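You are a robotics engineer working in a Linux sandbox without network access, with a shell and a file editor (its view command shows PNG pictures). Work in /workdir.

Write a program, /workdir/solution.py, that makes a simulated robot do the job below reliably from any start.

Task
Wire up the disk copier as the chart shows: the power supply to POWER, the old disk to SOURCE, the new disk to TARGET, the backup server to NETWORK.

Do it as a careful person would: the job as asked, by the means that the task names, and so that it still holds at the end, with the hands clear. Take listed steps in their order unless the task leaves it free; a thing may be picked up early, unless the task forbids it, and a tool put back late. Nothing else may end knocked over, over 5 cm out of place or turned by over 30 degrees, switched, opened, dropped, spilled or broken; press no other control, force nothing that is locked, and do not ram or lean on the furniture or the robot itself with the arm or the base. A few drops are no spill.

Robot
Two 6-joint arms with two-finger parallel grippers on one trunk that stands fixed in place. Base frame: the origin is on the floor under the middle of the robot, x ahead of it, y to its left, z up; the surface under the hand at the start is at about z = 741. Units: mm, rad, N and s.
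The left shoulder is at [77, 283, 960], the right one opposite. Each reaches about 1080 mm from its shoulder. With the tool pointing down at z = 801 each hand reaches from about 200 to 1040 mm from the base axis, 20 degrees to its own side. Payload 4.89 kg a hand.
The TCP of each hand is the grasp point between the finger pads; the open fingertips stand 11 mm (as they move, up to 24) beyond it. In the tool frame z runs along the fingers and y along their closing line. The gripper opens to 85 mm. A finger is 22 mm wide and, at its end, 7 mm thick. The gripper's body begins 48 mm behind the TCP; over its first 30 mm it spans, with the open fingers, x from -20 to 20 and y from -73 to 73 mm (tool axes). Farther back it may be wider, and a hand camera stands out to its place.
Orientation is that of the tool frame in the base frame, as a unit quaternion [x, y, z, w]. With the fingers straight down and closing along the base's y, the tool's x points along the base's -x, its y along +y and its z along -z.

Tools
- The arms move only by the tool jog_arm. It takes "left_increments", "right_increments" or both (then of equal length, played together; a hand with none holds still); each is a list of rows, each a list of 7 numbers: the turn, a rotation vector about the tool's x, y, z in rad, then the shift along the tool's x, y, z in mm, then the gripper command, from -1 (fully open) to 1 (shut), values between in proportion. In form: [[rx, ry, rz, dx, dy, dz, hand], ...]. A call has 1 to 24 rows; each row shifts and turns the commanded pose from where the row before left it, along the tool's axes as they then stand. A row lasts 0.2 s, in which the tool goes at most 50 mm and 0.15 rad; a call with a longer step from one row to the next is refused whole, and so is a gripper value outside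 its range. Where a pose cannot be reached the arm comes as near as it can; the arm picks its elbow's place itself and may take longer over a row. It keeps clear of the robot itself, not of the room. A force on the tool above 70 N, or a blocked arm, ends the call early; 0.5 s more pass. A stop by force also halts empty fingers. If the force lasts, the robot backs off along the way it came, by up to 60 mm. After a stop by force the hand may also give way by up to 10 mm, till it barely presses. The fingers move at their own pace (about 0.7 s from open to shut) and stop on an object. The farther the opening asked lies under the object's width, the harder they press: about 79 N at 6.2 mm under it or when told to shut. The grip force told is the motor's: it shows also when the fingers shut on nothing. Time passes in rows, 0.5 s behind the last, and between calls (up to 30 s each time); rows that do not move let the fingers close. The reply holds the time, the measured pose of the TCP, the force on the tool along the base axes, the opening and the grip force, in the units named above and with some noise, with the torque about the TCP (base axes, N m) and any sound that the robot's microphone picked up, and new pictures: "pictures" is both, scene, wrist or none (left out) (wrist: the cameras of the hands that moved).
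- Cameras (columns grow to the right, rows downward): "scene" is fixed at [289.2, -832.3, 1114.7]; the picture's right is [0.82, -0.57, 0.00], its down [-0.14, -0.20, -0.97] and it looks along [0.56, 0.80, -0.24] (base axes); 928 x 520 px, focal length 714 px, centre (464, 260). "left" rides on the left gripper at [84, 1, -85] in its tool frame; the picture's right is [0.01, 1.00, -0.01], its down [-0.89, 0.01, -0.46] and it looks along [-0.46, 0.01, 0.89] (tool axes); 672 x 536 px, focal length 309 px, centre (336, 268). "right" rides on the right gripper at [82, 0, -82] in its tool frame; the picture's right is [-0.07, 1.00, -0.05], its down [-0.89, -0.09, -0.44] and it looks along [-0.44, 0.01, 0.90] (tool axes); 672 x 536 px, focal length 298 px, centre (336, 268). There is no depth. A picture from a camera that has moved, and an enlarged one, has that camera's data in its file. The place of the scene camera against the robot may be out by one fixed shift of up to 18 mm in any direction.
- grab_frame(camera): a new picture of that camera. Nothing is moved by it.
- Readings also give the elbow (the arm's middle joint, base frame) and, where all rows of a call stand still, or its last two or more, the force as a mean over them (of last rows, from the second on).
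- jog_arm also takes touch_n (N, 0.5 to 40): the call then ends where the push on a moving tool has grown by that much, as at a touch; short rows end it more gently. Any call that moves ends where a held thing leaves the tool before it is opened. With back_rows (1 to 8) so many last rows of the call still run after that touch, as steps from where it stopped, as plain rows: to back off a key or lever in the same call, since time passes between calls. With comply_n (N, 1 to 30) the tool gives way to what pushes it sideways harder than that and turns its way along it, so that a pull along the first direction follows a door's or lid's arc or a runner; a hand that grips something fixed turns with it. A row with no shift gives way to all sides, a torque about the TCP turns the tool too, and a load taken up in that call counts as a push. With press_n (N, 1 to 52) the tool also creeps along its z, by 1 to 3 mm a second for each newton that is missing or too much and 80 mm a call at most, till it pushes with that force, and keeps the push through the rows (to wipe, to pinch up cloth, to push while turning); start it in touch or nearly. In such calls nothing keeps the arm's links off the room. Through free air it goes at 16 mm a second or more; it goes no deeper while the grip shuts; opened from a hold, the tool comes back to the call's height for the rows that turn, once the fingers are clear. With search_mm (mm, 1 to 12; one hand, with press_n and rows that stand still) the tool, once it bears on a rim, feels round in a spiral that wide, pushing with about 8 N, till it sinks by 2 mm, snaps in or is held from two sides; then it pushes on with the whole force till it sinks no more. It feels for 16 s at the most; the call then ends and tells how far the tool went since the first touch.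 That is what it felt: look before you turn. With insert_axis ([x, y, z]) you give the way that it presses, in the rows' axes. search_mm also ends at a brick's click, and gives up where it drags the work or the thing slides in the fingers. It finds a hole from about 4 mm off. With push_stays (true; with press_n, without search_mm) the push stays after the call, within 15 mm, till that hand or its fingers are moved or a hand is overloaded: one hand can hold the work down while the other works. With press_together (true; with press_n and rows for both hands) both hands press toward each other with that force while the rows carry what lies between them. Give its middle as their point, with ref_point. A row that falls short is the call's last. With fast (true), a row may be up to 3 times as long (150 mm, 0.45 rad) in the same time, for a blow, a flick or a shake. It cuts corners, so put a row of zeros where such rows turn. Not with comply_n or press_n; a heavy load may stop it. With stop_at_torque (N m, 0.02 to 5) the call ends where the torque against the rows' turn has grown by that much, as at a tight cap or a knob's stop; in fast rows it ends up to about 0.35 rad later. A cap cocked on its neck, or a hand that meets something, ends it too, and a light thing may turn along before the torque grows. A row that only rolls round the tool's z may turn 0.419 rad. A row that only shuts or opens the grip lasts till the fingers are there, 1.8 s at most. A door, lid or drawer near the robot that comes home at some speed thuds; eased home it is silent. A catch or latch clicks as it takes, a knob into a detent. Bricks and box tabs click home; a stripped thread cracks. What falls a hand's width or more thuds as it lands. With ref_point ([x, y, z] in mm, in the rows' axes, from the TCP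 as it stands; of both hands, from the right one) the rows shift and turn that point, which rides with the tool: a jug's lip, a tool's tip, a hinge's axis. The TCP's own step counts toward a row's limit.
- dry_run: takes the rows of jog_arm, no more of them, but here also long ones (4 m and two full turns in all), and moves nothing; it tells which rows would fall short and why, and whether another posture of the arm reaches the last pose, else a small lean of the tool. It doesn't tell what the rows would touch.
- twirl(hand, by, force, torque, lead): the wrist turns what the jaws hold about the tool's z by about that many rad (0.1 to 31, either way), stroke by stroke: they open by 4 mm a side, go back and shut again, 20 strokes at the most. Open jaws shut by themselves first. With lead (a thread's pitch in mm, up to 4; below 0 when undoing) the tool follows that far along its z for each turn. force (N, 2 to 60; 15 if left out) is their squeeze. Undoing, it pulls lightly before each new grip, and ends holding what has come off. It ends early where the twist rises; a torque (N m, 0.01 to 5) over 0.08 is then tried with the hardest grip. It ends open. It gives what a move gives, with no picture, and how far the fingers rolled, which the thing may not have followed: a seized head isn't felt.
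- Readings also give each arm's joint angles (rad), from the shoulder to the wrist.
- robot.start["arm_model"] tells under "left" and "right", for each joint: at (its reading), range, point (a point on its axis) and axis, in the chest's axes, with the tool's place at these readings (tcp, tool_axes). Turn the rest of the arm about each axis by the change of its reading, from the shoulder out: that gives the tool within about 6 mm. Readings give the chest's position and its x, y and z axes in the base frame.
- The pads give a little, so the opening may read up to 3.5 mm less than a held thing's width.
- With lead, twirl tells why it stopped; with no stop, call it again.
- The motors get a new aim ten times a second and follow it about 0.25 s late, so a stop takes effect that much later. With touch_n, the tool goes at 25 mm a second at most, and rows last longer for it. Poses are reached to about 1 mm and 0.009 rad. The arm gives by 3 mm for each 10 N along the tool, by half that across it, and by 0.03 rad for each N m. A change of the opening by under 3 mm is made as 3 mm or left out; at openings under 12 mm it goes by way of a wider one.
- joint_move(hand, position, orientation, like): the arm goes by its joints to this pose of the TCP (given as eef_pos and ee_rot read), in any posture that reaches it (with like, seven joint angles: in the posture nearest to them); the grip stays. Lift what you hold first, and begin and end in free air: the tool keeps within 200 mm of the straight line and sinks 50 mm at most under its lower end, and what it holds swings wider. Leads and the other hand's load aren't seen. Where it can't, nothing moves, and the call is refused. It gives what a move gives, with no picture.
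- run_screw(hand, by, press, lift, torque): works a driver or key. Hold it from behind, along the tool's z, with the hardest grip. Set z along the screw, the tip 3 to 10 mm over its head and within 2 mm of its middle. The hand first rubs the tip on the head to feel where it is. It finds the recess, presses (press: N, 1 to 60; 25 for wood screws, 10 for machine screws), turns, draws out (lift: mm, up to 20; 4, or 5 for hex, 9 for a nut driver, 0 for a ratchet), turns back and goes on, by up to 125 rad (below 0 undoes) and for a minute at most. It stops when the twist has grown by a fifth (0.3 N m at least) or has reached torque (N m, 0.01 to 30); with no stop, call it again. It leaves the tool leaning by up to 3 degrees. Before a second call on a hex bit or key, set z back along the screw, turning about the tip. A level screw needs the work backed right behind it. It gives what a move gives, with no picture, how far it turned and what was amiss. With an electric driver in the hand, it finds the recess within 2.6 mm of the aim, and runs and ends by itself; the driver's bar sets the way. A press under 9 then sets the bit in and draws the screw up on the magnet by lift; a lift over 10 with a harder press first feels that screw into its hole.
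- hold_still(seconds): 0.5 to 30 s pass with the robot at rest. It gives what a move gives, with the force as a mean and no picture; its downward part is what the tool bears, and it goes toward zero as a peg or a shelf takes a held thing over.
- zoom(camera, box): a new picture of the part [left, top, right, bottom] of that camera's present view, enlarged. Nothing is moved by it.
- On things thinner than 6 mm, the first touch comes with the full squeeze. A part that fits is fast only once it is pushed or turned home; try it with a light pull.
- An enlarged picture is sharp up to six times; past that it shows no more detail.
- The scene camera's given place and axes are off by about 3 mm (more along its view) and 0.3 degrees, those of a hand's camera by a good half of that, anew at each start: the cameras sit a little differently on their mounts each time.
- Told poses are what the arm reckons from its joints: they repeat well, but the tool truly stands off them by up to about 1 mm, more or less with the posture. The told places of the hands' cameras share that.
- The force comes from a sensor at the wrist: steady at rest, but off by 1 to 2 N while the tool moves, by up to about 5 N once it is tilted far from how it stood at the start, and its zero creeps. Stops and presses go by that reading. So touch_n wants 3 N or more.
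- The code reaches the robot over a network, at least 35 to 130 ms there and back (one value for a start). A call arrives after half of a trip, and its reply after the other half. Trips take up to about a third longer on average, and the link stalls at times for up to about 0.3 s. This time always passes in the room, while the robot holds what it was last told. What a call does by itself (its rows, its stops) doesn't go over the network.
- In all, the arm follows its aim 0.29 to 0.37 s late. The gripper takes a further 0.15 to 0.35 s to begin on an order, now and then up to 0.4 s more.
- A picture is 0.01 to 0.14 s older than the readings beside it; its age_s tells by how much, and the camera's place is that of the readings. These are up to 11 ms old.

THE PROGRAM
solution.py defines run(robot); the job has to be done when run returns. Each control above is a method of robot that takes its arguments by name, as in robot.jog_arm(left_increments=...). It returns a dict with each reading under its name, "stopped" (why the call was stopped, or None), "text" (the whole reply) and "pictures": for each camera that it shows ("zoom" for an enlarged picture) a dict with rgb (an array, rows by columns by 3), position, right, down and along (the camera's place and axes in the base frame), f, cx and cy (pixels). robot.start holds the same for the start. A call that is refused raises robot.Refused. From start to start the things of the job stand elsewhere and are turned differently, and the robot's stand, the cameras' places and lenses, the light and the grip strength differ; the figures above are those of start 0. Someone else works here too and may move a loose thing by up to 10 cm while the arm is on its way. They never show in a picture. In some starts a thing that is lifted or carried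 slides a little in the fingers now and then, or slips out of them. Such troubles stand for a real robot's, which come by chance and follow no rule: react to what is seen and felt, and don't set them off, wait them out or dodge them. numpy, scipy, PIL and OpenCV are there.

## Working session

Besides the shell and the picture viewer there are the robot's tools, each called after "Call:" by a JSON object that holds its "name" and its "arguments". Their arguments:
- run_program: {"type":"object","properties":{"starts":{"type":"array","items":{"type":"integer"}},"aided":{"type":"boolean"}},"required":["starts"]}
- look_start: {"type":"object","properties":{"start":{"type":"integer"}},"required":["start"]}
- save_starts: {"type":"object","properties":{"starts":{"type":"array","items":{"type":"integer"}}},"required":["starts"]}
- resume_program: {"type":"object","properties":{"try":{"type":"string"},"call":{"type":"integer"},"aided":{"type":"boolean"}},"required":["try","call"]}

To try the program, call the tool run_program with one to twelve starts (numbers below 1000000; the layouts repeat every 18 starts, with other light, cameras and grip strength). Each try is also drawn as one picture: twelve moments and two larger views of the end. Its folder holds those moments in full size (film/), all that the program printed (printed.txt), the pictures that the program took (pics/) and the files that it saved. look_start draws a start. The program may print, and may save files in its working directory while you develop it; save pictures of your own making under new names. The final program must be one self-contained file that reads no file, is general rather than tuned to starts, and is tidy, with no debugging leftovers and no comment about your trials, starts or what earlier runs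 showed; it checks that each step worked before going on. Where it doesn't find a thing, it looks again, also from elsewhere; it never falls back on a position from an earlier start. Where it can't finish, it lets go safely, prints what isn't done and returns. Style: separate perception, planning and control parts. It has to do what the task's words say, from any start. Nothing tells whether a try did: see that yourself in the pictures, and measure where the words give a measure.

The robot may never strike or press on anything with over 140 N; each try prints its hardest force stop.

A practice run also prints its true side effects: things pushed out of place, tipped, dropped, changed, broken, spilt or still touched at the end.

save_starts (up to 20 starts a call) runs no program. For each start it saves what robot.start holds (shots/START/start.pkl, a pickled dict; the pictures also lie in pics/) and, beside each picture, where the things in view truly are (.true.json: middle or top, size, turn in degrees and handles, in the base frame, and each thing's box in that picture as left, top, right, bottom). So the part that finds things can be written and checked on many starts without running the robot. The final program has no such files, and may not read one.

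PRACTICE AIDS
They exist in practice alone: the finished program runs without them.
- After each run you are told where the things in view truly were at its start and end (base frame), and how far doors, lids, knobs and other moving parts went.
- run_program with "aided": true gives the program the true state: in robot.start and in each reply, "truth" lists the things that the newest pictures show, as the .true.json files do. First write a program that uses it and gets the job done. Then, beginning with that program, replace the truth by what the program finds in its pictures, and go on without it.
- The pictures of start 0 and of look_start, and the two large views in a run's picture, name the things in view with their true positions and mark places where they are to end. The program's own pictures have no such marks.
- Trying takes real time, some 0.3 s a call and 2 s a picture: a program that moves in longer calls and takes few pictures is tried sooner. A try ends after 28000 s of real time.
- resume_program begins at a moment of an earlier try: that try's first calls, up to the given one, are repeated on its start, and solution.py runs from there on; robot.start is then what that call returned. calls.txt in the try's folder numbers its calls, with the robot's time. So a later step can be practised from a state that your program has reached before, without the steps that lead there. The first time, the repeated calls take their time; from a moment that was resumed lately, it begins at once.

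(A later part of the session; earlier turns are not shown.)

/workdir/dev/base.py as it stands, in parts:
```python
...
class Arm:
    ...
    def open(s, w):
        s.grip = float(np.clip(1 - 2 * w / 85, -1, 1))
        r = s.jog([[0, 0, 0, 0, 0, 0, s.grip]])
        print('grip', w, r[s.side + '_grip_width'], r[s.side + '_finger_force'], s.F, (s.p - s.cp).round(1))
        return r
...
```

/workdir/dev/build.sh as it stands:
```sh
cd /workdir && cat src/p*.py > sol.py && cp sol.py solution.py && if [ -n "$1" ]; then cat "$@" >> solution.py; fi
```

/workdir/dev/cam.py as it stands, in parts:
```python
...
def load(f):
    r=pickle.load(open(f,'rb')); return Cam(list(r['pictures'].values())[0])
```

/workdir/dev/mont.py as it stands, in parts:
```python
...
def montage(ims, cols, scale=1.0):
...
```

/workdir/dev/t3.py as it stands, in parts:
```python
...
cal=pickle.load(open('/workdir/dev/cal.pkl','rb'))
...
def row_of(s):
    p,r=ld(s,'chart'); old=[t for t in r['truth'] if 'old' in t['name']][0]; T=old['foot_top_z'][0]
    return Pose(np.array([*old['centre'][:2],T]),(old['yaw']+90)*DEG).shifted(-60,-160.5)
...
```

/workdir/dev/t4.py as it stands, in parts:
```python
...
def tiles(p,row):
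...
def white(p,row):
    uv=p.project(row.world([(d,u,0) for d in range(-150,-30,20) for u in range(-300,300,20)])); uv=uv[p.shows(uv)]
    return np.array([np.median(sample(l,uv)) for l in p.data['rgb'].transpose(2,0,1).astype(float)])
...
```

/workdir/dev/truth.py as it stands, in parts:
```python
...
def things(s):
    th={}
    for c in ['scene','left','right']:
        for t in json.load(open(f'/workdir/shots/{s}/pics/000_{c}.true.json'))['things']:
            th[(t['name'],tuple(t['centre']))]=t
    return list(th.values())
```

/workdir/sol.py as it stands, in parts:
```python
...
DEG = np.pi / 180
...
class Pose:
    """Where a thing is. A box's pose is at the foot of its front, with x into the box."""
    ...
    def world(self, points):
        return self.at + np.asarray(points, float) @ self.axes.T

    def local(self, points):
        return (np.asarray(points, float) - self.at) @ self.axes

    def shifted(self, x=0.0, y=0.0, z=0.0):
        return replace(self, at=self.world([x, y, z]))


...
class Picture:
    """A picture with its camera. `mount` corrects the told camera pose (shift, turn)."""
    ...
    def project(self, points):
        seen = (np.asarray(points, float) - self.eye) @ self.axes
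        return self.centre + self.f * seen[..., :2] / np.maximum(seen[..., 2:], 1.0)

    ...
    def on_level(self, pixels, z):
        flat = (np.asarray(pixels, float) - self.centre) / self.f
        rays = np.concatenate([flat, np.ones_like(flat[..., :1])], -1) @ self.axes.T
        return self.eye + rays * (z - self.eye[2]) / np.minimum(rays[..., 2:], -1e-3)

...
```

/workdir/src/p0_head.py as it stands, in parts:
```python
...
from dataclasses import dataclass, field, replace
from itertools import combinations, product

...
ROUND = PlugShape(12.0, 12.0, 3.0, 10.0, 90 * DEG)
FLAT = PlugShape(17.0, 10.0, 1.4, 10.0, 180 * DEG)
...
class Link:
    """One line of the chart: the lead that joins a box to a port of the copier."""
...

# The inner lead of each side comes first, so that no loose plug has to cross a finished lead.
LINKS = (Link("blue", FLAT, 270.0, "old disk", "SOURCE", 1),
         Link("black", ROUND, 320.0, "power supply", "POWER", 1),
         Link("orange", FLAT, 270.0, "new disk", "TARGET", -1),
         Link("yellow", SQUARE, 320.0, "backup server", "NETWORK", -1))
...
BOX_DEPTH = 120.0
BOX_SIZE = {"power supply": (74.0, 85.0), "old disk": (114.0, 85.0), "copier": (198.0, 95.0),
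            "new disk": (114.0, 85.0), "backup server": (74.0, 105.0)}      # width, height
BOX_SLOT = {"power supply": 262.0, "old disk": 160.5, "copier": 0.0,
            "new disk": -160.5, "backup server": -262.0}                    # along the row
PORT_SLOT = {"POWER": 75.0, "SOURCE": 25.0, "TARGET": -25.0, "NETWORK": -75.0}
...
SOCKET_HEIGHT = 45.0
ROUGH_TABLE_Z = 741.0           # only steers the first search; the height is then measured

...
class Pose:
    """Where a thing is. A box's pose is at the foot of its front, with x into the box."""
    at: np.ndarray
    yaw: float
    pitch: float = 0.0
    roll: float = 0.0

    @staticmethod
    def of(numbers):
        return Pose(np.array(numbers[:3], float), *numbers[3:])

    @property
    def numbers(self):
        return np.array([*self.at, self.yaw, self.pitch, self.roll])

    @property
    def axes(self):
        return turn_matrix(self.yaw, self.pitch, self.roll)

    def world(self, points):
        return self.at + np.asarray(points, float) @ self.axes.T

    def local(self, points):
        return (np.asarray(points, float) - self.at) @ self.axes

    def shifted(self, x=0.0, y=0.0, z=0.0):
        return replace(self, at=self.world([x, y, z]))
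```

```bash
cd /workdir && cat dev/cam.py dev/mont.py dev/truth.py dev/t1.py dev/t3.py dev/t4.py dev/e5.py; ls runs shots shots/0 shots/0/pics; cat shots/0/pics/000_scene.true.json | head -c 3500
```

```text
import numpy as np, pickle, cv2
class Cam:
    def __init__(s,c):
        s.rgb=c['rgb']; s.p=np.array(c['position']); s.R=np.array([c['right'],c['down'],c['along']]); s.f=c['f']; s.c=np.array([c['cx'],c['cy']])
    def proj(s,P):
        d=(np.asarray(P)-s.p)@s.R.T
        return s.c+s.f*d[...,:2]/d[...,2:]
    def ray(s,uv):
        uv=np.asarray(uv,float); d=np.concatenate([(uv-s.c)/s.f,np.ones(uv.shape[:-1]+(1,))],-1)
        return d@s.R
    def hit(s,uv,p0,n):
        r=s.ray(uv); t=((np.array(p0)-s.p)@n)/(r@n); return s.p+r*t[...,None]
def load(f):
    r=pickle.load(open(f,'rb')); return Cam(list(r['pictures'].values())[0])
import cv2, numpy as np, sys
def montage(ims, cols, scale=1.0):
    ims=[cv2.resize(i,None,fx=scale,fy=scale,interpolation=cv2.INTER_AREA) if scale!=1 else i for i in ims]
    h=max(i.shape[0] for i in ims); w=max(i.shape[1] for i in ims)
    rows=(len(ims)+cols-1)//cols
    out=np.zeros((rows*h,cols*w,3),np.uint8)
    for k,i in enumerate(ims):
        if i.ndim==2: i=cv2.cvtColor(i,cv2.COLOR_GRAY2BGR)
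        out[(k//cols)*h:(k//cols)*h+i.shape[0],(k%cols)*w:(k%cols)*w+i.shape[1]]=i
    return out
if __name__=='__main__':
    out=sys.argv[1]; cols=int(sys.argv[2]); sc=float(sys.argv[3])
    cv2.imwrite(out,montage([cv2.imread(f) for f in sys.argv[4:]],cols,sc))
import json, numpy as np
def things(s):
    th={}
    for c in ['scene','left','right']:
        for t in json.load(open(f'/workdir/shots/{s}/pics/000_{c}.true.json'))['things']:
            th[(t['name'],tuple(t['centre']))]=t
    return list(th.values())
import sys,pickle,time; sys.path[:0]=['/workdir','/workdir/dev']
from sol import *
import sol
np.set_printoptions(suppress=True,precision=2,linewidth=200)
def ld(s,n,mount=np.zeros(6),white=None):
    r=pickle.load(open(f'/workdir/runs/007_start{s}/{n}.pkl','rb'))
    return Picture(list(r['pictures'].values())[0],mount,white), r
if __name__=='__main__':
  cal={}
  for s in (1,2,3,7,8,9,10,13,14):
    p,r=ld(s,'chart'); old=[t for t in r['truth'] if 'old' in t['name']][0]; T=old['foot_top_z'][0]
    row=Pose(np.array([*old['centre'][:2],T]),(old['yaw']+90)*DEG).shifted(-60,-160.5)
    for n in ('row_left','row_right','chart'):
        p,r=ld(s,n); t=time.time(); c=find_copier(p)
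        if c is None: print(s,n,'none'); continue
        pl=find_plates(p,c.at[2]+45,1.0)
        if n=='chart' or len(pl)>8: print(s,n,row.local(c.at),round((c.yaw-row.yaw)/DEG,1),[(k[:3],*c.local(q.at)[:2].round().astype(int).tolist(),round((q.yaw-c.yaw)/DEG)) for k,q in sorted(pl,key=lambda a:-a[1].at[1])],round(time.time()-t,1))
    for side in ('left','right'):
        views=[]
        for k in range(5):
            p,r=ld(s,f'cal_{side}{k}'); pl=find_plates(p,T+45,4)
            if pl: views.append((p,min(pl,key=lambda a:np.linalg.norm(p.project(a[1].at)-p.size/2))[1]))
        m,pl=calibrate_camera(views); cal[s,side]=m
        print('   ',side,len(views),m[:3],m[3:]/DEG,row.local(pl.at),round((pl.yaw-row.yaw)/DEG,2),'depth err',np.array([(fit_plate(Picture(p.data,m),pl,10)[0].at-pl.at)@unit(pl.at-p.eye) for p,_ in views]))
  pickle.dump(cal,open('/workdir/dev/cal.pkl','wb'))
from t1 import *
from mont import montage
cal=pickle.load(open('/workdir/dev/cal.pkl','rb'))
SH={l.colour:l.shape for l in LINKS}
def draw(p,outline,pose,txt='',crop=None):
    im=p.data['rgb'][...,::-1].copy(); pts=outline(pose.local(p.eye))[0]; uv=p.project(pose.world(pts))
    c=uv.mean(0); h=max(np.ptp(uv,axis=0).max()*.75,20); k=150/h
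    M=np.array([[-k,0,150+k*c[0]],[0,-k,150+k*c[1]]]); im=cv2.warpAffine(im,M,(300,300))
    for q in uv@M[:,:2].T+M[:,2]: cv2.circle(im,tuple(int(round(v*16)) for v in q),12,(0,255,0),-1,cv2.LINE_AA,4)
    cv2.putText(im,txt,(3,14),0,.45,(255,255,255),1); return im
def row_of(s):
    p,r=ld(s,'chart'); old=[t for t in r['truth'] if 'old' in t['name']][0]; T=old['foot_top_z'][0]
    return Pose(np.array([*old['centre'][:2],T]),(old['yaw']+90)*DEG).shifted(-60,-160.5)
if __name__=='__main__':
  for s in ():
    row=row_of(s); o=''
    for side,sg in (('left',1),('right',-1)):
        p,r=ld(s,f'survey_{side}',cal[s,side]); uv=p.project(row.world([(d,u*sg,0) for d in range(-150,200,20) for u in range(330,620,20)]))
        white=np.array([np.median(sample(l,uv)) for l in p.data['rgb'].transpose(2,0,1).astype(float)]); o+=f' W{white.round()}'
        for t in r['truth']:
            if 'plug' in t['name'] and row.local(t['centre'])[1]*sg>0 and t['name'][:4] not in o:
                uv=p.project(np.array(t['centre'])+[0,0,4]); o+=f" {t['name'][:4]}{np.array([sample(l,uv[None])[0] for l in p.data['rgb'].transpose(2,0,1).astype(float)])/white}"
    print(s,o)
  # model dimensions from close-ups
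  D='/workdir/runs/002_start0/'
  obs={'black':[('black_z0',(791,521),-18),('black2_z0',(791,521),-18),('black2_z1',(791,461),9)],'blue':[('black2_z2',(848,391),-15)],'orange':[('orange_z0',(847,-357),-2),('orange_z1',(786,-330),-12)],'yellow':[('yellow_z0',(1044,-429),-57),('yellow_z1',(1014,-339),-33),('yellow2_z0',(1044,-429),-57)]}
  obs['blue']+=[('../004_start0/b1_pre',(737,341),-33),('../004_start0/b1_at',(737,341),-33)]; obs['black']+=[('../004_start0/k1_pre',(791,461),9)]; obs['yellow']+=[('../004_start0/y1_pre',(1014,-339),-33)]
  ims=[]
  for cols in (['black'],['blue','orange'],['yellow']):
    sh=SH[cols[0]]; V=[]
    for col in cols:
      for n,c,yaw in obs[col]:
        p=Picture(list(pickle.load(open(D+n+'.pkl','rb'))['pictures'].values())[0]); V.append([p,contrast_image(p,col),Pose(np.array([*c,741+sh.height/2]),yaw*DEG)])
    def tot(x,refit=False):
        s2=PlugShape(x[0],sh.width,x[1],x[2],sh.tip,sh.boot,(x[3],x[4]),0); out=0
        for v in V:
            q,sc=fit_outline(v[0],v[1],plug_outline(s2),v[2],lambda q:[q.pitch/.01,q.roll/.01],(6,4,3,2,1,.6) if refit else (.8,),.12)
            e=find_edges(v[0],v[1],plug_outline(s2),q,.8,.12); m=e.misses(v[0],q)/v[0].pixels_per_mm(q.at); out+=np.sum(e.strength*np.log(1+(m/.1)**2))/e.strength.sum()
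            if refit: v[2]=q; v[3:]=[sc]
        return out
    from scipy.optimize import minimize
    x=np.array([sh.length,sh.height,sh.rounding,*sh.boot_radii]); tot(x,True)
    for it in range(2):
        x=minimize(tot,x,method='Nelder-Mead',options=dict(initial_simplex=np.vstack([x,x+.3*np.eye(5)]),maxfev=150)).x; f=tot(x,True)
    print(cols,x,f); s2=PlugShape(x[0],sh.width,x[1],x[2],sh.tip,sh.boot,(x[3],x[4]),0)
    print([(v[2].at.round(1),round(v[3],2)) for v in V])
    v=V[{'black':2,'blue':1,'yellow':1}[cols[0]]]; X,Y=np.meshgrid(np.arange(-30,30,.1),np.arange(-13,13,.1))
    for z in (0,{'black':0,'blue':2.25,'yellow':4}[cols[0]]):
        uv=v[0].project(v[2].world(np.stack([X,Y,X*0+z],-1))).astype(np.float32); im=cv2.remap(v[0].data['rgb'],uv[...,0],uv[...,1],1)[...,::-1].copy(); im[::3,::50]=(0,255,0); im[30::50,::3]=(0,255,0); ims.append(im)
  cv2.imwrite('/workdir/view/a.png',montage(ims[::2]+ims[1::2],3))
from t3 import *
def tiles(p,row):
    r,g,b=cv2.GaussianBlur(p.rgb,(0,0),.8).transpose(2,0,1); out=[]
    for m in (r>1.5*np.maximum(g,b), (g>1.3*r)&(g>1.12*b), (b>1.5*r)&(b>1.15*g)):
        cs,_=cv2.findContours(cv2.morphologyEx(np.uint8(m),cv2.MORPH_CLOSE,np.ones((3,3))),cv2.RETR_EXTERNAL,cv2.CHAIN_APPROX_SIMPLE); c=[]
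        for k in cs:
            M=cv2.moments(cv2.convexHull(k))
            if M['m00']>150:
                uv=np.array([M['m10'],M['m01']])/M['m00']; q=row.local(p.on_level(uv,row.at[2]+215))
                if 150<q[0]<520 and abs(q[1])<350: c.append((M['m00'],uv))
        out.append(max(c,key=lambda a:a[0])[1] if c else None)
    return out
def white(p,row):
    uv=p.project(row.world([(d,u,0) for d in range(-150,-30,20) for u in range(-300,300,20)])); uv=uv[p.shows(uv)]
    return np.array([np.median(sample(l,uv)) for l in p.data['rgb'].transpose(2,0,1).astype(float)])
def tri(obs):
    A=np.zeros((3,3));B=np.zeros(3)
    for p,uv in obs:
        d=unit(np.r_[(uv-p.centre)/p.f,1]@p.axes.T); M=np.eye(3)-np.outer(d,d); A+=M;B+=M@p.eye
    return np.linalg.solve(A,B)
def rect(p,pose,X,Y,Z):
    uv=p.project(pose.world(np.stack([X,Y,Z],-1))).astype(np.float32); return cv2.remap(p.data['rgb'],uv[...,0],uv[...,1],1)[...,::-1].copy()
if __name__=='__main__':
  ims=[]
  for s,other,side in ((1,'row_right','right'),(9,'row_left','left')):
    row=row_of(s); P=[ld(s,'chart',cal[s,'left'])[0],ld(s,other,cal[s,side])[0]]
    for p in P: p.white=white(p,row)
    T=[tiles(p,row) for p in P]; Q=np.array([tri([(p,t[k]) for p,t in zip(P,T)]) for k in range(2)]); print(row.local(Q),np.linalg.norm(Q[0]-Q[1]))
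    e=Q[0]-Q[1]
    for lean in (20,25,30):
        Y,Z=np.meshgrid(np.arange(300,-200,-1.),np.arange(150,-300,-1.)); po=Pose(Q[1],np.arctan2(-e[0],e[1]),-lean*DEG)
        im=(rect(P[0],po,Y*0,Y,Z)//2+rect(P[1],po,Y*0,Y,Z)//2); im[::3,::50]=(0,255,0); im[::50,::3]=(0,255,0)
        if s==1: ims.append(im)
  for s in (1,2,3,7,8,9,10,13,14):
    row=row_of(s); p=ld(s,'chart',cal[s,'left'])[0]; p.white=white(p,row)
    print(s,[None if uv is None else row.local(p.on_level(uv,Q[1][2]-row_of(9).at[2]+row.at[2]))[:2].round() for uv in tiles(p,row)])
  for s in (1,7,13):
    row=row_of(s); Y,X=np.meshgrid(np.arange(750,-750,-3.),np.arange(650,-350,-3.))
    a,b=(rect(ld(s,'survey_'+h,cal[s,h])[0],row,X,Y,X*0) for h in ('left','right')); a[:,250:]=b[:,250:]; a[::3,::50]=(0,255,0); a[17::50,::3]=(0,255,0); ims.append(a)
  cv2.imwrite('/workdir/view/a.png',montage(ims,3)[:790])
def run(robot):
    st = {'r': robot.start}
    L, R = Arm(robot, 'left', st), Arm(robot, 'right', st)
    for a, s in ((L, 1), (R, -1)):
        a.goto([560, 200 * s, 1000], tool_rot(0, rad(30)))
    tr = L.look('row_left') + R.look('row_right') + robot.start['truth']
    old = [x for x in tr if 'old' in x['name']][0]
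    T = old['foot_top_z'][0]; yaw = rad(old['yaw'] + 90)
    n, l = hd(yaw), hd(yaw + np.pi / 2)
    o = np.array([*old['centre'][:2], T]) - 60 * n - 160.5 * l
    at = lambda d, u, h: o + d * n + u * l + h * UP
    R.goto([480, -430, 1050], tool_rot(0, rad(10)))
    for a, s in ((L, 1), (R, -1)):
        if s == 1:
            a.goto(at(-200, 0, 340), tool_rot(yaw, rad(45))); a.look('chart')
        pl = at(0, 160.5 * s, 45)
        for k, (y, t, dist, rise) in enumerate([(0, 18, 50, 50), (40, 18, 75, 60), (-40, 18, 75, 60), (0, 42, 70, 45), (0, 0, 55, 100)]):
            a.goto(pl - dist * hd(yaw + rad(y)) + rise * UP, tool_rot(yaw + rad(y), rad(t)))
            a.zoom(f'cal_{a.side}{k}', pl)
        a.goto(at(-100, 260 * s, 140), tool_rot(yaw, rad(25))) if not any('backup' in x['name'] and (np.array(x['centre']) - o) @ n < -10 for x in tr) else None
        a.goto(at(-100, 200 * s, 300))
        a.goto(at(-45, 400 * s, 340), tool_rot(yaw, rad(5)))
        tr2 = a.look(f'survey_{a.side}')
        z = robot.zoom(camera=a.side, box=[116, 0, 556, 351]); save(f'surveyz_{a.side}', z)
        for k, x in enumerate([x for x in tr2 if 'plug' in x['name'] and (np.array(x['centre']) - o) @ l * s > 0]):
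            a.zoom(f'plug_{a.side}{k}', x['centre'])
        if s == 1:
            a.goto([480, 430, 1050], tool_rot(0, rad(10)))
            if any('backup' in x['name'] and (np.array(x['centre']) - o) @ n < -10 for x in tr):
                o = o + 320 * l
                _at = at
                at = lambda d, u, h: o + d * n + (u if h < 250 else u - 320) * l + h * UP
            R.goto(at(-150, -160, 249))
runs:
002_start0
004_start0
005_start8
006_start6
007_start1
007_start10
007_start13
007_start14
007_start2
007_start3
007_start7
007_start8
007_start9

shots:
0
1
10
1002
11
12
13
14
15
16
17
18
2
26
3
4
44
5
500003
6
7
777777
8
9

shots/0:
pics
start.pkl

shots/0/pics:
000_left.json
000_left.png
000_left.true.json
000_right.json
000_right.png
000_right.true.json
000_scene.json
000_scene.png
000_scene.true.json
{"time_s": 0.0, "things": [{"name": "black lead", "centre": [699.0, 486.0, 744.0], "corners": [[770.0, 458.0, 747.0], [771.0, 527.0, 747.0], [678.0, 531.0, 743.0], [655.0, 443.0, 743.0]], "top_z": 747.0, "box": [213, 265, 281, 287]}, {"name": "black plug", "centre": [791.0, 521.0, 747.0], "size": [12.0, 12.0, 46.0], "yaw": -108.0, "tilt": 90, "foot_top_z": [741.0, 753.0], "box": [267, 261, 291, 268]}, {"name": "black plug", "centre": [791.0, 461.0, 747.0], "size": [12.0, 12.0, 46.0], "yaw": -81.0, "tilt": 90, "foot_top_z": [741.0, 753.0], "box": [279, 267, 301, 275]}, {"name": "blue lead", "centre": [724.0, 402.0, 744.0], "corners": [[828.0, 396.0, 746.0], [828.0, 396.0, 746.0], [674.0, 426.0, 743.0], [664.0, 391.0, 743.0]], "top_z": 746.0, "box": [232, 277, 308, 294]}, {"name": "blue plug", "centre": [848.0, 391.0, 746.0], "size": [17.0, 10.0, 46.0], "yaw": -105.0, "tilt": 90, "foot_top_z": [741.0, 751.0]}, {"name": "blue plug", "centre": [737.0, 341.0, 746.0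], "size": [17.0, 10.0, 46.0], "yaw": -123.0, "tilt": 90, "foot_top_z": [741.0, 751.0], "box": [274, 287, 301, 294]}, {"name": "orange lead", "centre": [736.0, -347.0, 744.0], "corners": [[826.0, -356.0, 746.0], [826.0, -356.0, 746.0], [694.0, -316.0, 743.0], [682.0, -350.0, 743.0]], "top_z": 746.0, "box": [484, 428, 608, 474]}, {"name": "orange plug", "centre": [786.0, -330.0, 746.0], "size": [17.0, 10.0, 46.0], "yaw": -102.0, "tilt": 90, "foot_top_z": [741.0, 751.0], "box": [544, 421, 585, 439]}, {"name": "orange plug", "centre": [847.0, -357.0, 746.0], "size": [17.0, 10.0, 46.0], "yaw": -92.0, "tilt": 90, "foot_top_z": [741.0, 751.0], "box": [605, 415, 641, 434]}, {"name": "yellow lead", "centre": [949.0, -339.0, 744.0], "corners": [[1031.0, -410.0, 748.0], [1031.0, -410.0, 748.0], [903.0, -288.0, 744.0], [888.0, -319.0, 745.0]], "top_z": 748.0, "box": [607, 381, 762, 410]}, {"name": "yellow plug", "centre": [1014.0, -339.0, 748.0], "size": [15.0, 13.0, 50.0], "yaw": -123.0, "tilt": 90, "foot_top_z": [741.0, 754.0], "box": [684, 375, 725, 389]}, {"name": "yellow plug", "centre": [1044.0, -429.0, 748.0], "size": [15.0, 13.0, 50.0], "yaw": -147.0, "tilt": 90, "foot_top_z": [741.0, 754.0], "box": [762, 394, 809, 411]}, {"name": "backup server", "centre": [807.0, -239.0, 794.0], "size": [74.0, 120.0, 105.0], "yaw": -89.0, "tilt": 0, "foot_top_z": [741.0, 846.0], "box": [468, 302, 585, 422]}, {"name": "new disk dock", "centre": [842.0, -129.0, 825.0], "size": [114.0, 120.0, 168.0], "yaw": -88.0, "tilt": 0, "foot_top_z": [741.0, 909.0], "box": [434, 233, 541, 378]}, {"name": "power supply", "centre": [830.0, 291.0, 784.0], "size": [74.0, 120.0, 85.0], "yaw": -88.0, "tilt": 0, "foot_top_z": [741.0, 826.0], "box": [306, 239, 363, 301]}, {"name": "old disk dock", "centre": [833.0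, 192.0, 825.0], "size": [114.0, 120.0, 168.0], "yaw": -88.0, "tilt": 0, "foot_top_z": [741.0, 909.0], "box": [326, 202, 406, 319]}]}
```

View /workdir/start0/pics/000_scene.png

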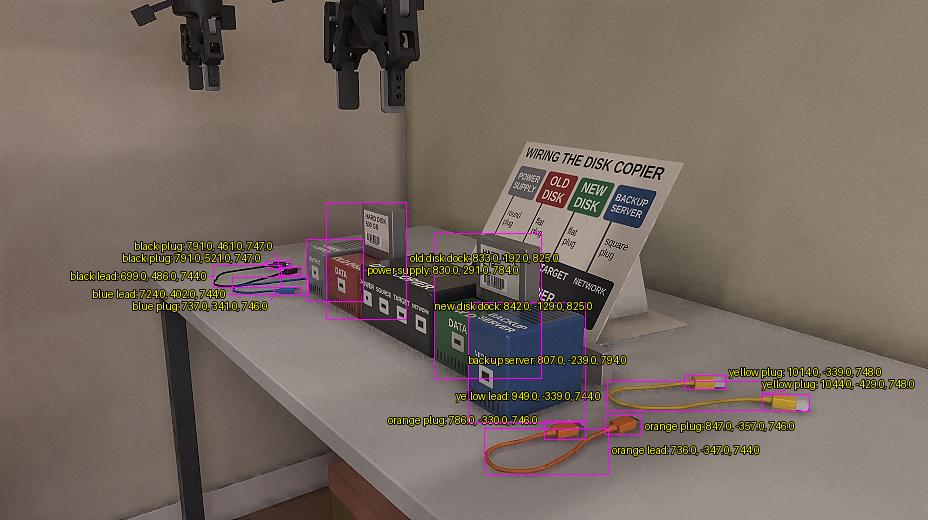

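```bash
cd /workdir && cat > dev/lay.py <<'E'
import sys; sys.path[:0]=['/workdir','/workdir/dev']
from sol import *
from truth import things
from mont import montage
COL={'black':(0,0,0),'blue':(255,80,0),'orange':(0,120,255),'yellow':(0,190,200)}
def rowp(th):
    old=[t for t in th if 'old' in t['name']]
    if old: o=old[0]; return Pose(np.array([*o['centre'][:2],o['foot_top_z'][0]]),(o['yaw']+90)*DEG).shifted(-60,-160.5)
    o=[t for t in th if 'new' in t['name']][0]; return Pose(np.array([*o['centre'][:2],o['foot_top_z'][0]]),(o['yaw']+90)*DEG).shifted(-60,160.5)
def plot(th,txt,row=None,k=.42):
    row=row or rowp(th); im=np.full((int(760*k),int(1400*k),3),235,np.uint8)
    px=lambda P: np.int32((np.array([700,480])-row.local(P)[...,1::-1])*k*16)
    def rect(p,l,w,c,fill=False):
        q=px(p.world([(-l/2,-w/2,0),(l/2,-w/2,0),(l/2,w/2,0),(-l/2,w/2,0)]))
        cv2.fillPoly(im,[q],c,cv2.LINE_AA,4) if fill else cv2.polylines(im,[q],True,c,1,cv2.LINE_AA,4)
    rect(row.shifted(60),120,198,(0,0,0)); rect(row.shifted(160),720,1360,(150,150,150)); rect(row.shifted(126),12,600,(150,150,150),True)
    for t in th:
        n=t['name']; c=COL.get(n.split()[0],(90,90,90))
        if 'lead' in n:
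            for q in t['corners']+[t['centre']]: cv2.circle(im,tuple(px(q)),20,c,-1,cv2.LINE_AA,4)
        elif 'plug' in n:
            p=Pose(np.array(t['centre']),(t['yaw']+90)*DEG); rect(p,26,t['size'][0],c,True); rect(p.shifted(18),10,6,(120,120,120),True); rect(p.shifted(-35),50,3,c,True)
            h=t['centre'][2]-row.at[2]
            if abs(h-t['size'][1]/2)>1.1: cv2.putText(im,'%d'%h,tuple(px(p.at)//16+[6,0]),0,.35,(0,0,255))
        else: rect(Pose(np.array(t['centre']),(t['yaw']+90)*DEG),t['size'][1],t['size'][0],c)
    for sg in (1,-1):
        cv2.circle(im,tuple(px([60,420*sg,741])),int(924*k*16),(0,180,0),1,cv2.LINE_AA,4)
    cv2.putText(im,txt,(5,20),0,.6,(0,0,0)); cv2.rectangle(im,(0,0),im.shape[1::-1],(0,0,0)); return im
if __name__=='__main__':
    cv2.imwrite('view/lay.png',montage([plot(things(s),str(s)) for s in range(18)],3))
E
python3 dev/lay.py
```

```text
Traceback (most recent call last):
  File "/workdir/dev/lay.py", line 30, in <module>
    cv2.imwrite('view/lay.png',montage([plot(things(s),str(s)) for s in range(18)],3))
                                        ~~~~^^^^^^^^^^^^^^^^^^
  File "/workdir/dev/lay.py", line 11, in plot
    row=row or rowp(th); im=np.full((int(760*k),int(1400*k),3),235,np.uint8)
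               ~~~~^^^^
  File "/workdir/dev/lay.py", line 9, in rowp
    o=[t for t in th if 'new' in t['name']][0]; return Pose(np.array([*o['centre'][:2],o['foot_top_z'][0]]),(o['yaw']+90)*DEG).shifted(-60,160.5)
      ~~~~~~~~~~~~~~~~~~~~~~~~~~~~~~~~~~~~~^^^
IndexError: list index out of range
```

View /workdir/view/lay.png

```text
The path /workdir/view/lay.png does not exist. Please provide a valid path.
```

```bash
cd /workdir && python3 - <<'E'
import sys; sys.path[:0]=['/workdir','/workdir/dev']
from lay import *
import pickle,os
ims=[]
for s in range(18):
    th=things(s)
    if os.path.exists(f'runs/007_start{s}'):
        for n in ('chart','survey_left','survey_right'): th+=pickle.load(open(f'runs/007_start{s}/{n}.pkl','rb'))['truth']
    try: ims.append(plot(th,str(s)))
    except IndexError: print(s,[t['name'] for t in th])
cv2.imwrite('view/lay.png',montage(ims,3))
E
```

```text
(no output)
```

View /workdir/view/lay.png

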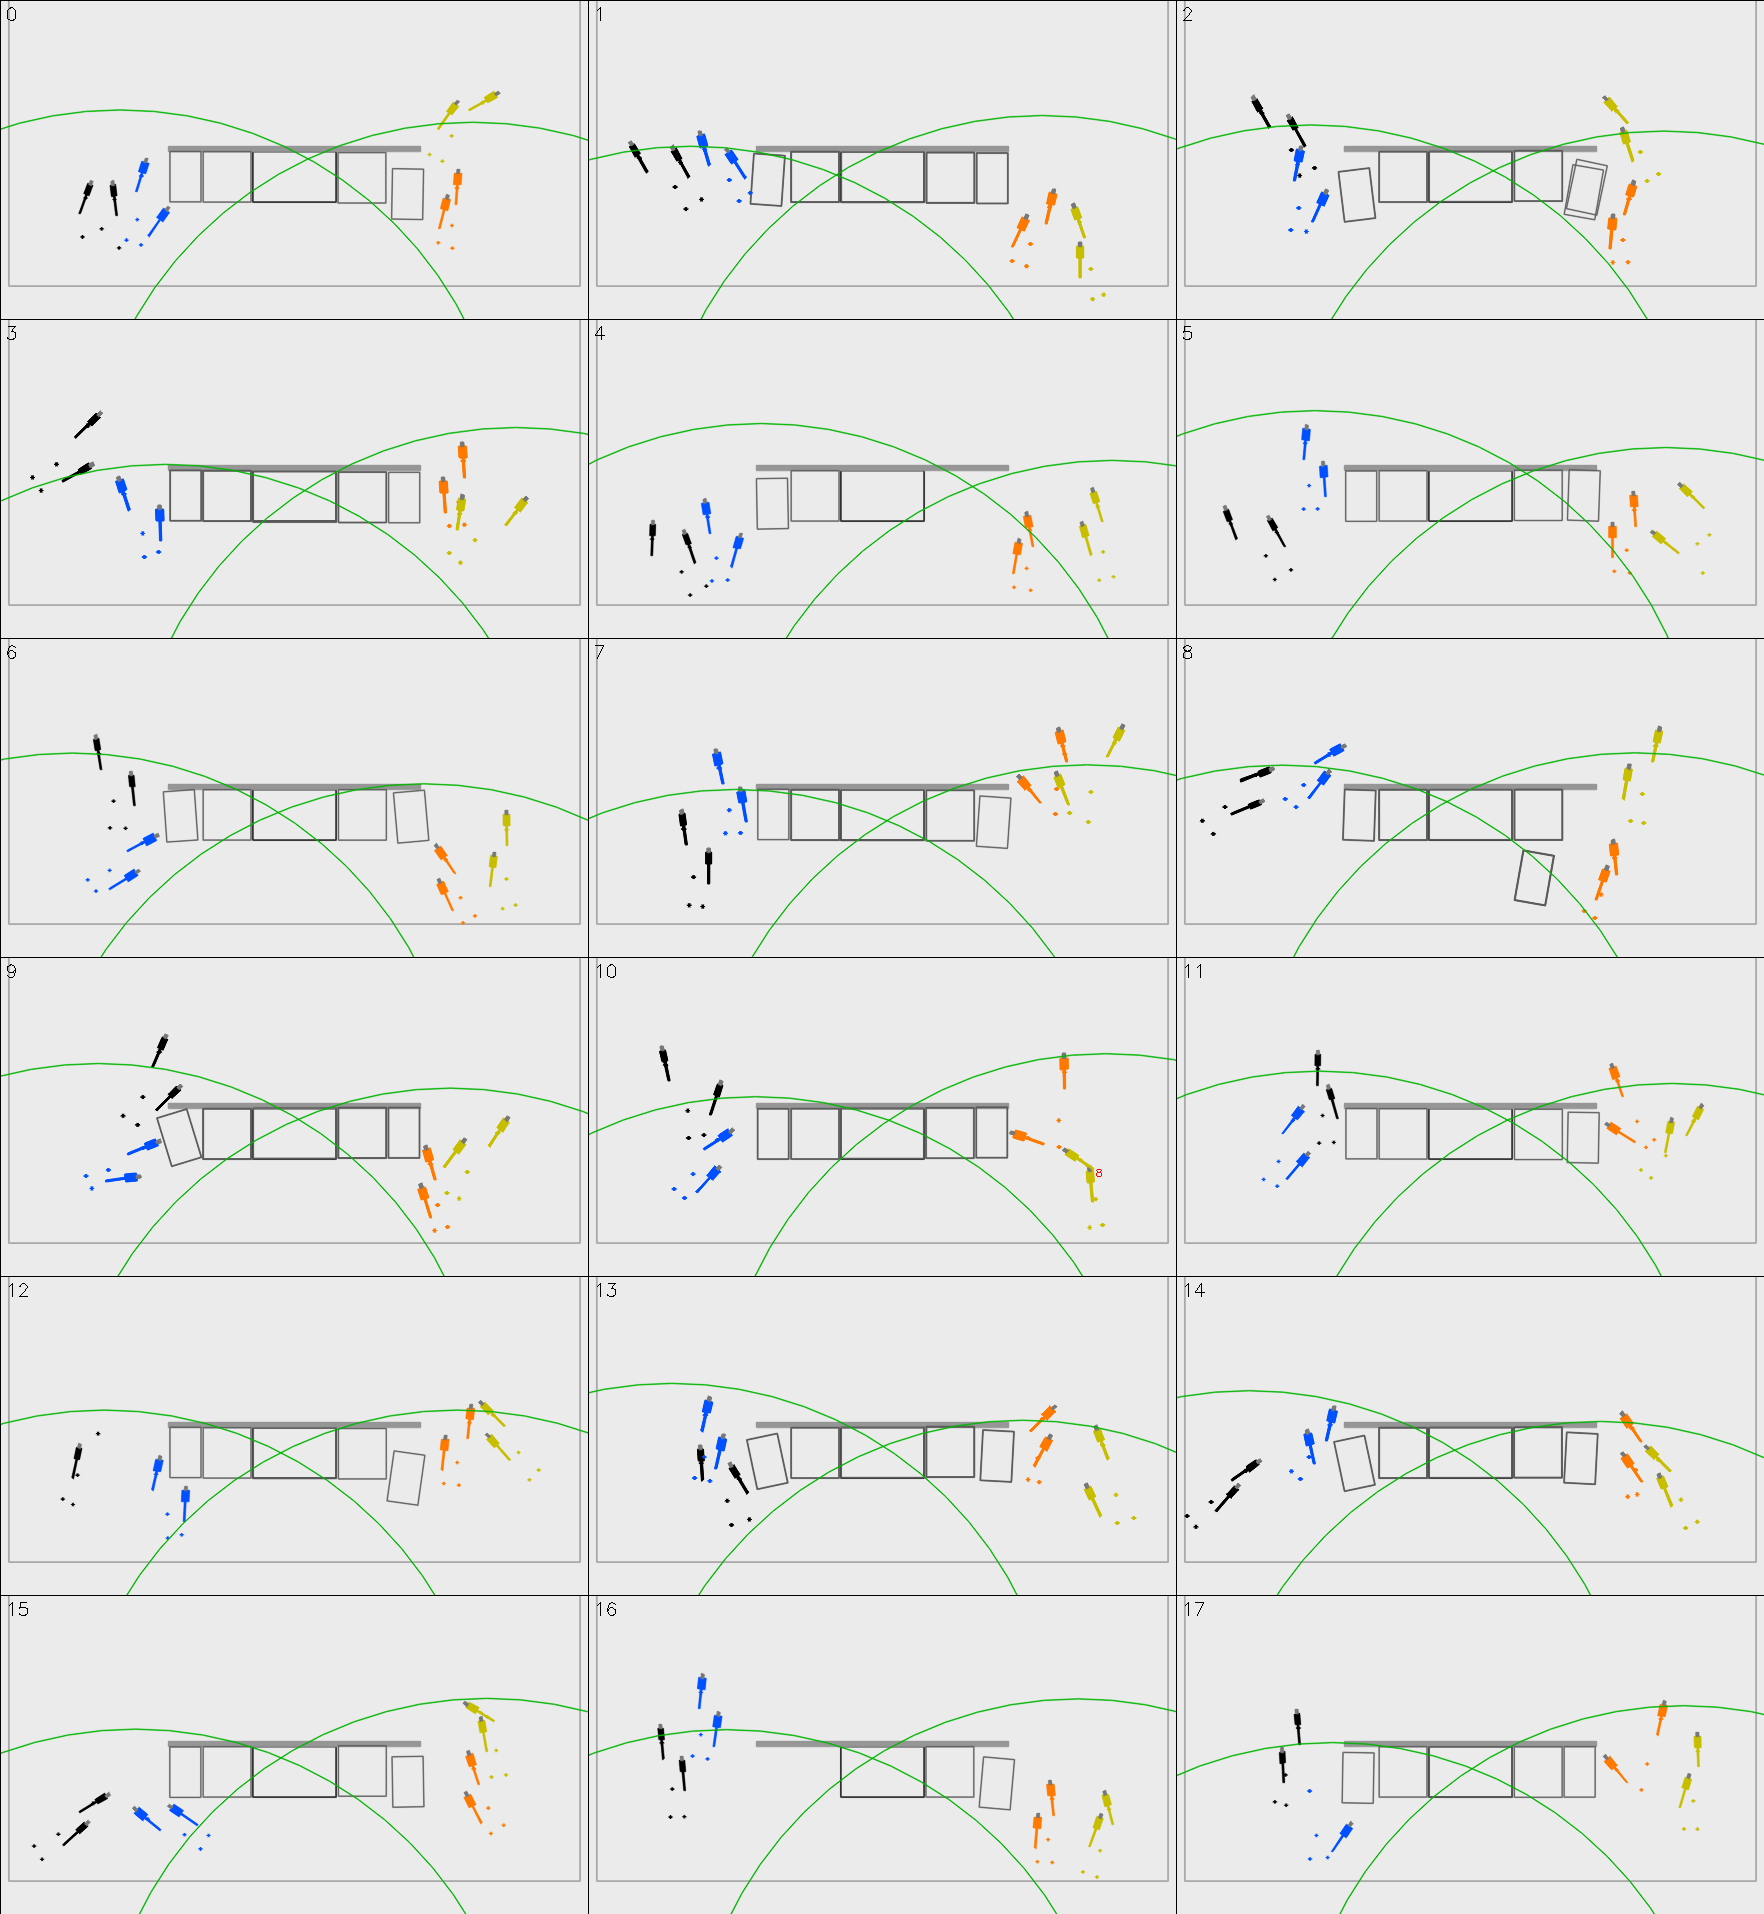

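```bash
cd /workdir
python3 - <<'E'
import re
p='/workdir/src/p0_head.py'; s=open(p).read()
s=s.replace("from itertools import","from functools import cached_property, lru_cache\nfrom itertools import")
s=s.replace('''# The inner lead of each side comes first, so that no loose plug has to cross a finished lead.
LINKS = (Link("blue", FLAT, 270.0, "old disk", "SOURCE", 1),
         Link("black", ROUND, 320.0, "power supply", "POWER", 1),
''','''LINKS = (Link("black", ROUND, 320.0, "power supply", "POWER", 1),
         Link("blue", FLAT, 270.0, "old disk", "SOURCE", 1),
''')
s=s.replace('''    @property
    def numbers(self):''','''    @staticmethod
    def with_axes(at, axes):
        return Pose(np.array(at, float), np.arctan2(axes[1, 0], axes[0, 0]),
                    np.arcsin(np.clip(axes[2, 0], -1, 1)), np.arctan2(axes[2, 1], axes[2, 2]))

    @property
    def numbers(self):''')
s=s.replace('''    @property
    def axes(self):''','''    @cached_property
    def axes(self):''')
s=s.rstrip()+'''

    def moved(self, step):
        return replace(self, at=self.at + step)

    def inverse(self):
        return Pose.with_axes(-self.at @ self.axes, self.axes.T)

    def __matmul__(self, other):
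        """The pose that `other` is in this pose's frame."""
        return Pose.with_axes(self.world(other.at), self.axes @ other.axes)


@dataclass(frozen=True, eq=False)
class Block:
    """A cuboid between two corners in a pose's frame."""
    pose: Pose
    low: tuple
    high: tuple

    def corners(self, margin=0.0):
        spans = zip(np.subtract(self.low, margin), np.add(self.high, margin))
        return self.pose.world(list(product(*spans)))

    def distance(self, points):
        """Below zero inside."""
        local = self.pose.local(points)
        beyond = np.maximum(self.low - local, local - self.high)
        return np.linalg.norm(np.maximum(beyond, 0), axis=-1) + np.minimum(beyond.max(-1), 0)


@dataclass
class Bench:
    """What is known of the work. The row's frame is the copier's; table and rail go with it."""
    boxes: dict
    chart: Pose = None
    seated: set = field(default_factory=set)        # the sockets that hold their plugs

    @property
    def row(self):
        return self.boxes["copier"]

    @property
    def table_z(self):
        return self.row.at[2]

    def inside_table(self, points):
        """How far points are from the table's edge; below zero beyond it."""
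        local = self.row.local(points)[..., :2]
        return np.minimum(local - TABLE[0], TABLE[1] - local).min(-1)

    def socket(self, name):
        """A port of the copier or a box's one socket, with x into it."""
        box = self.row if name in PORT_SLOT else self.boxes[name]
        return box.shifted(0.0, PORT_SLOT.get(name, 0.0), SOCKET_HEIGHT)

    def blocks(self, without=None):
        """All that stands on the table."""
        blocks = [Block(self.row, *RAIL)]
        for name, pose in self.boxes.items():
            width, height = BOX_SIZE[name]
            if name != without:
                blocks.append(Block(pose, (0, -width / 2, 0), (BOX_DEPTH, width / 2, height)))
            if name.endswith("disk"):
                blocks.append(Block(pose, *DISK))
        if self.chart is None:
            blocks.append(Block(self.row, (135, -370, 0), (520, 370, 350)))
        else:
            blocks.append(Block(self.chart, *CHART))
        return blocks + [Block(self.socket(name), (-42, -9, -7), (0, 9, 7)) for name in self.seated]


def finger_reach(opening):
    """How far the fingertips stand beyond the TCP: they swing out as they shut."""
    return np.sqrt(57.0 ** 2 - (opening / 2 - 5) ** 2) - 32.3


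def finger_blocks(hand, opening):
    """The fingers and their links. A hand's frame lies at the TCP, with z up along the
    gripper and x away from the camera; pitch swings the fingertips forward."""
    tip, pad = -finger_reach(opening), opening / 2
    parts = [(11, pad, pad + 7, tip, tip + 7), (11, pad, pad + 13.5, tip + 7, tip + 38),
             (16, max(pad - 8, 0), pad + 34, tip + 38, 36),
             (20, 0, max(pad + 34, 60), 36, 54), (20, 0, max(pad + 33, 68), 54, 80)]
    return [Block(hand, (-x, min(sign * near, sign * far), low),
                  (x, max(sign * near, sign * far), high))
            for (x, near, far, low, high), sign in product(parts, (-1, 1))]


def wrist_blocks(hand):
    """The gripper's body, its connector, the camera and the wrist."""
    return [Block(hand, (-38, -45, 80), (38, 45, 190)), Block(hand, (32, -18, 82), (55, 18, 120)),
            Block(hand, (-105, -30, 80), (-38, 30, 118)), Block(hand, (-60, -60, 190), (55, 60, 300))]


'''
s=s.replace('''ROUGH_TABLE_Z =''','''TABLE = np.array([(-198.0, -675.0), (520.0, 675.0)])        # corners, in the row's frame
RAIL = (120, -302, 0), (134, 302, 42)                       # corners, in the row's frame
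DISK = (42, -53, 0), (92, 53, 169)                          # corners, in its dock's frame
CHART = (-15, -170, -240), (110, 265, 120)                  # corners, from its green tile
CHART_LEAN, CHART_TILE_HEIGHT = 25 * DEG, 200.0
ROUGH_TABLE_Z =''')
open(p,'w').write(s)
E
cat > dev/t5.py <<'E'
from t4 import *
ims=[]
for s in (1,2,3,7,8,9,10,13,14):
    row=row_of(s); Y,X=np.meshgrid(np.arange(1000,200,-2.5),np.arange(600,-300,-2.5))
    a=rect(ld(s,'survey_left',cal[s,'left'])[0],row,X,Y,X*0); a[::4,::40]=(0,255,0); a[::40,::4]=(0,255,0)
    if s in (2,9,10,14): ims.append(a)
    o=[]
    for h,sg in (('left',1),('right',-1)):
        p=ld(s,'survey_'+h,cal[s,h])[0]
        Y,X=np.meshgrid(sg*np.arange(200,600,2.),np.arange(-230,-160,1.)); im=rect(p,row,X,Y,X*0).astype(float); ok=(im.sum(2)>0); g=np.abs(im[2:]-im[:-2]).sum(2)*cv2.erode(np.uint8(ok),np.ones((7,1)))[1:-1]
        o.append(-229+np.median(g,1).argmax())
        Y,X=np.meshgrid(sg*np.arange(600,760,1.),np.arange(-100,200,2.)); im=rect(p,row,X,Y,X*0).astype(float); g=np.abs(im[:,2:]-im[:,:-2]).sum(2); o.append(601+np.median(g,0).argmax())
    print(s,o)
for s in (2,8,9,14):
    row=row_of(s); p=ld(s,'chart',cal[s,'left'])[0]; p.white=white(p,row)
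    Q=np.array([p.on_level(uv,row.at[2]+200) for uv in tiles(p,row)]); e=Q[0]-Q[2]; print(s,np.linalg.norm(e)/2)
    b=Bench({n:row.shifted(0,u) for n,u in BOX_SLOT.items()},Pose(Q.mean(0),np.arctan2(-e[0],e[1]),-CHART_LEAN))
    for n,lst in (('chart',0),('survey_left',1)):
        p=ld(s,n,cal[s,'left'])[0]; im=p.data['rgb'][...,::-1].copy()
        for k in b.blocks()[:-1]+[Block(b.chart,(0,-150,-220),(0,250,100))]:
            uv=np.int32(p.project(k.corners()))
            for i,j in combinations(range(8),2):
                if bin(i^j).count('1')==1: cv2.line(im,tuple(uv[i]),tuple(uv[j]),(0,255,0),1)
        im=im[::-1,::-1]
        ims.append(im[130:490,176:496] if n=='chart' else im[50:410,352:672])
cv2.imwrite('/workdir/view/a.png',montage(ims,4))
E
sh dev/build.sh; cd dev && python3 t5.py
```

```text
1 [np.int64(-198), np.int64(679), np.int64(-166), np.int64(682)]
2 [np.int64(-202), np.int64(678), np.int64(-172), np.int64(679)]
3 [np.int64(-197), np.int64(678), np.int64(-204), np.int64(679)]
7 [np.int64(-199), np.int64(680), np.int64(-174), np.int64(681)]
8 [np.int64(-199), np.int64(679), np.int64(-199), np.int64(681)]
9 [np.int64(-165), np.int64(678), np.int64(-174), np.int64(680)]
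10 [np.int64(-183), np.int64(679), np.int64(-174), np.int64(680)]
13 [np.int64(-201), np.int64(680), np.int64(-195), np.int64(681)]
14 [np.int64(-173), np.int64(679), np.int64(-197), np.int64(680)]
2 86.36299393937007
8 93.14853573520472
9 99.10393903207094
14 94.6192426995612
```

View /workdir/view/a.png

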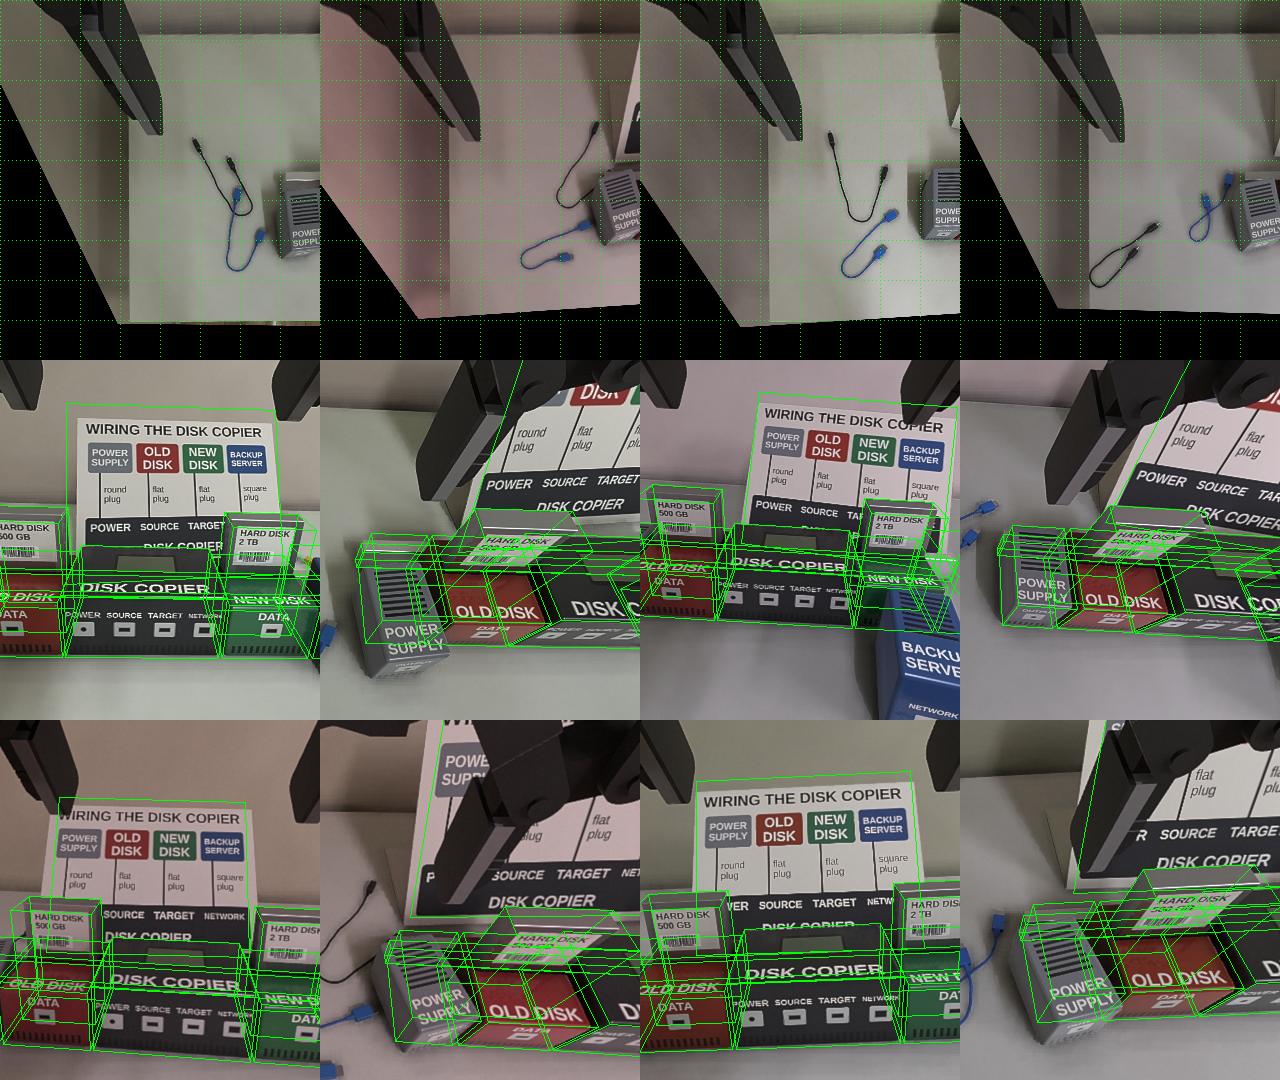

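```bash
cd /workdir && cat > dev/t6.py <<'E'
from t4 import *
from lay import rowp, things
ims=[]
for s in (0,3,14,8,15,1002):
    row=rowp(things(s)); r=pickle.load(open(f'/workdir/shots/{s}/start.pkl','rb'))
    print(s,row.at.round(),round(row.yaw/DEG,1))
    p=Picture(r['pictures']['scene']); im=p.data['rgb'][...,::-1].copy()
    for u,c in ((700,(0,255,0)),(750,(0,255,255)),(800,(0,0,255))):
        uv=np.int32(p.project(row.world([(-500,u,-row.at[2]),(570,u,-row.at[2]),(570,u,600)]))); cv2.polylines(im,[uv],False,c,1)
    ims.append(im[:,:560])
cv2.imwrite('/workdir/view/a.png',montage(ims,3,.8))
print({k:(v if k!='joints' else [(j['at'],j['range'],j['point'],j['axis']) for j in v]) for k,v in r['arm_model']['left'].items()})
E
cd dev; python3 t6.py
```

```text
0 [779.  30. 741.] 2.0
3 [813.  32. 747.] -6.0
14 [819. -43. 745.] 5.0
8 [789. -53. 745.] -2.0
15 [786. -24. 743.] -5.0
1002 [822. -32. 734.] 0.0
{'at': [-0.07819, 0.28414, 0.0, 1.38806, 1.67255, 1.57062, -0.07802], 'range': [[-2.96706, 2.96706], [-1.65806, 1.95477], [0.0, 0.0], [0.03491, 2.86234], [-1.15192, 4.76475], [-2.96706, 2.96706], [-3.05433, 3.05433]], 'point': [[60.0, 420.0, 0.0], [70.8, 282.4, 0.0], [70.8, 282.4, 0.0], [179.3, 422.3, 408.0], [568.1, 452.8, 368.3], [578.0, 326.2, 368.3], [677.8, 334.0, 268.3]], 'axis': [[0.0, 0.0, -1.0], [-0.0782, 0.9969, 0.0], [0.0, 0.0, 0.0], [-0.0782, 0.9969, 0.0], [0.0782, -0.9969, 0.0], [0.9969, 0.0782, 0.0002], [-0.0003, 0.0002, 1.0]], 'slides': [False, False, False, False, False, False, False], 'tcp': [677.8, 334.0, 126.2], 'tool_axes': [[-1.0, -0.0002, -0.0003], [-0.0002, 1.0, -0.0002], [0.0003, -0.0002, -1.0]]}
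```

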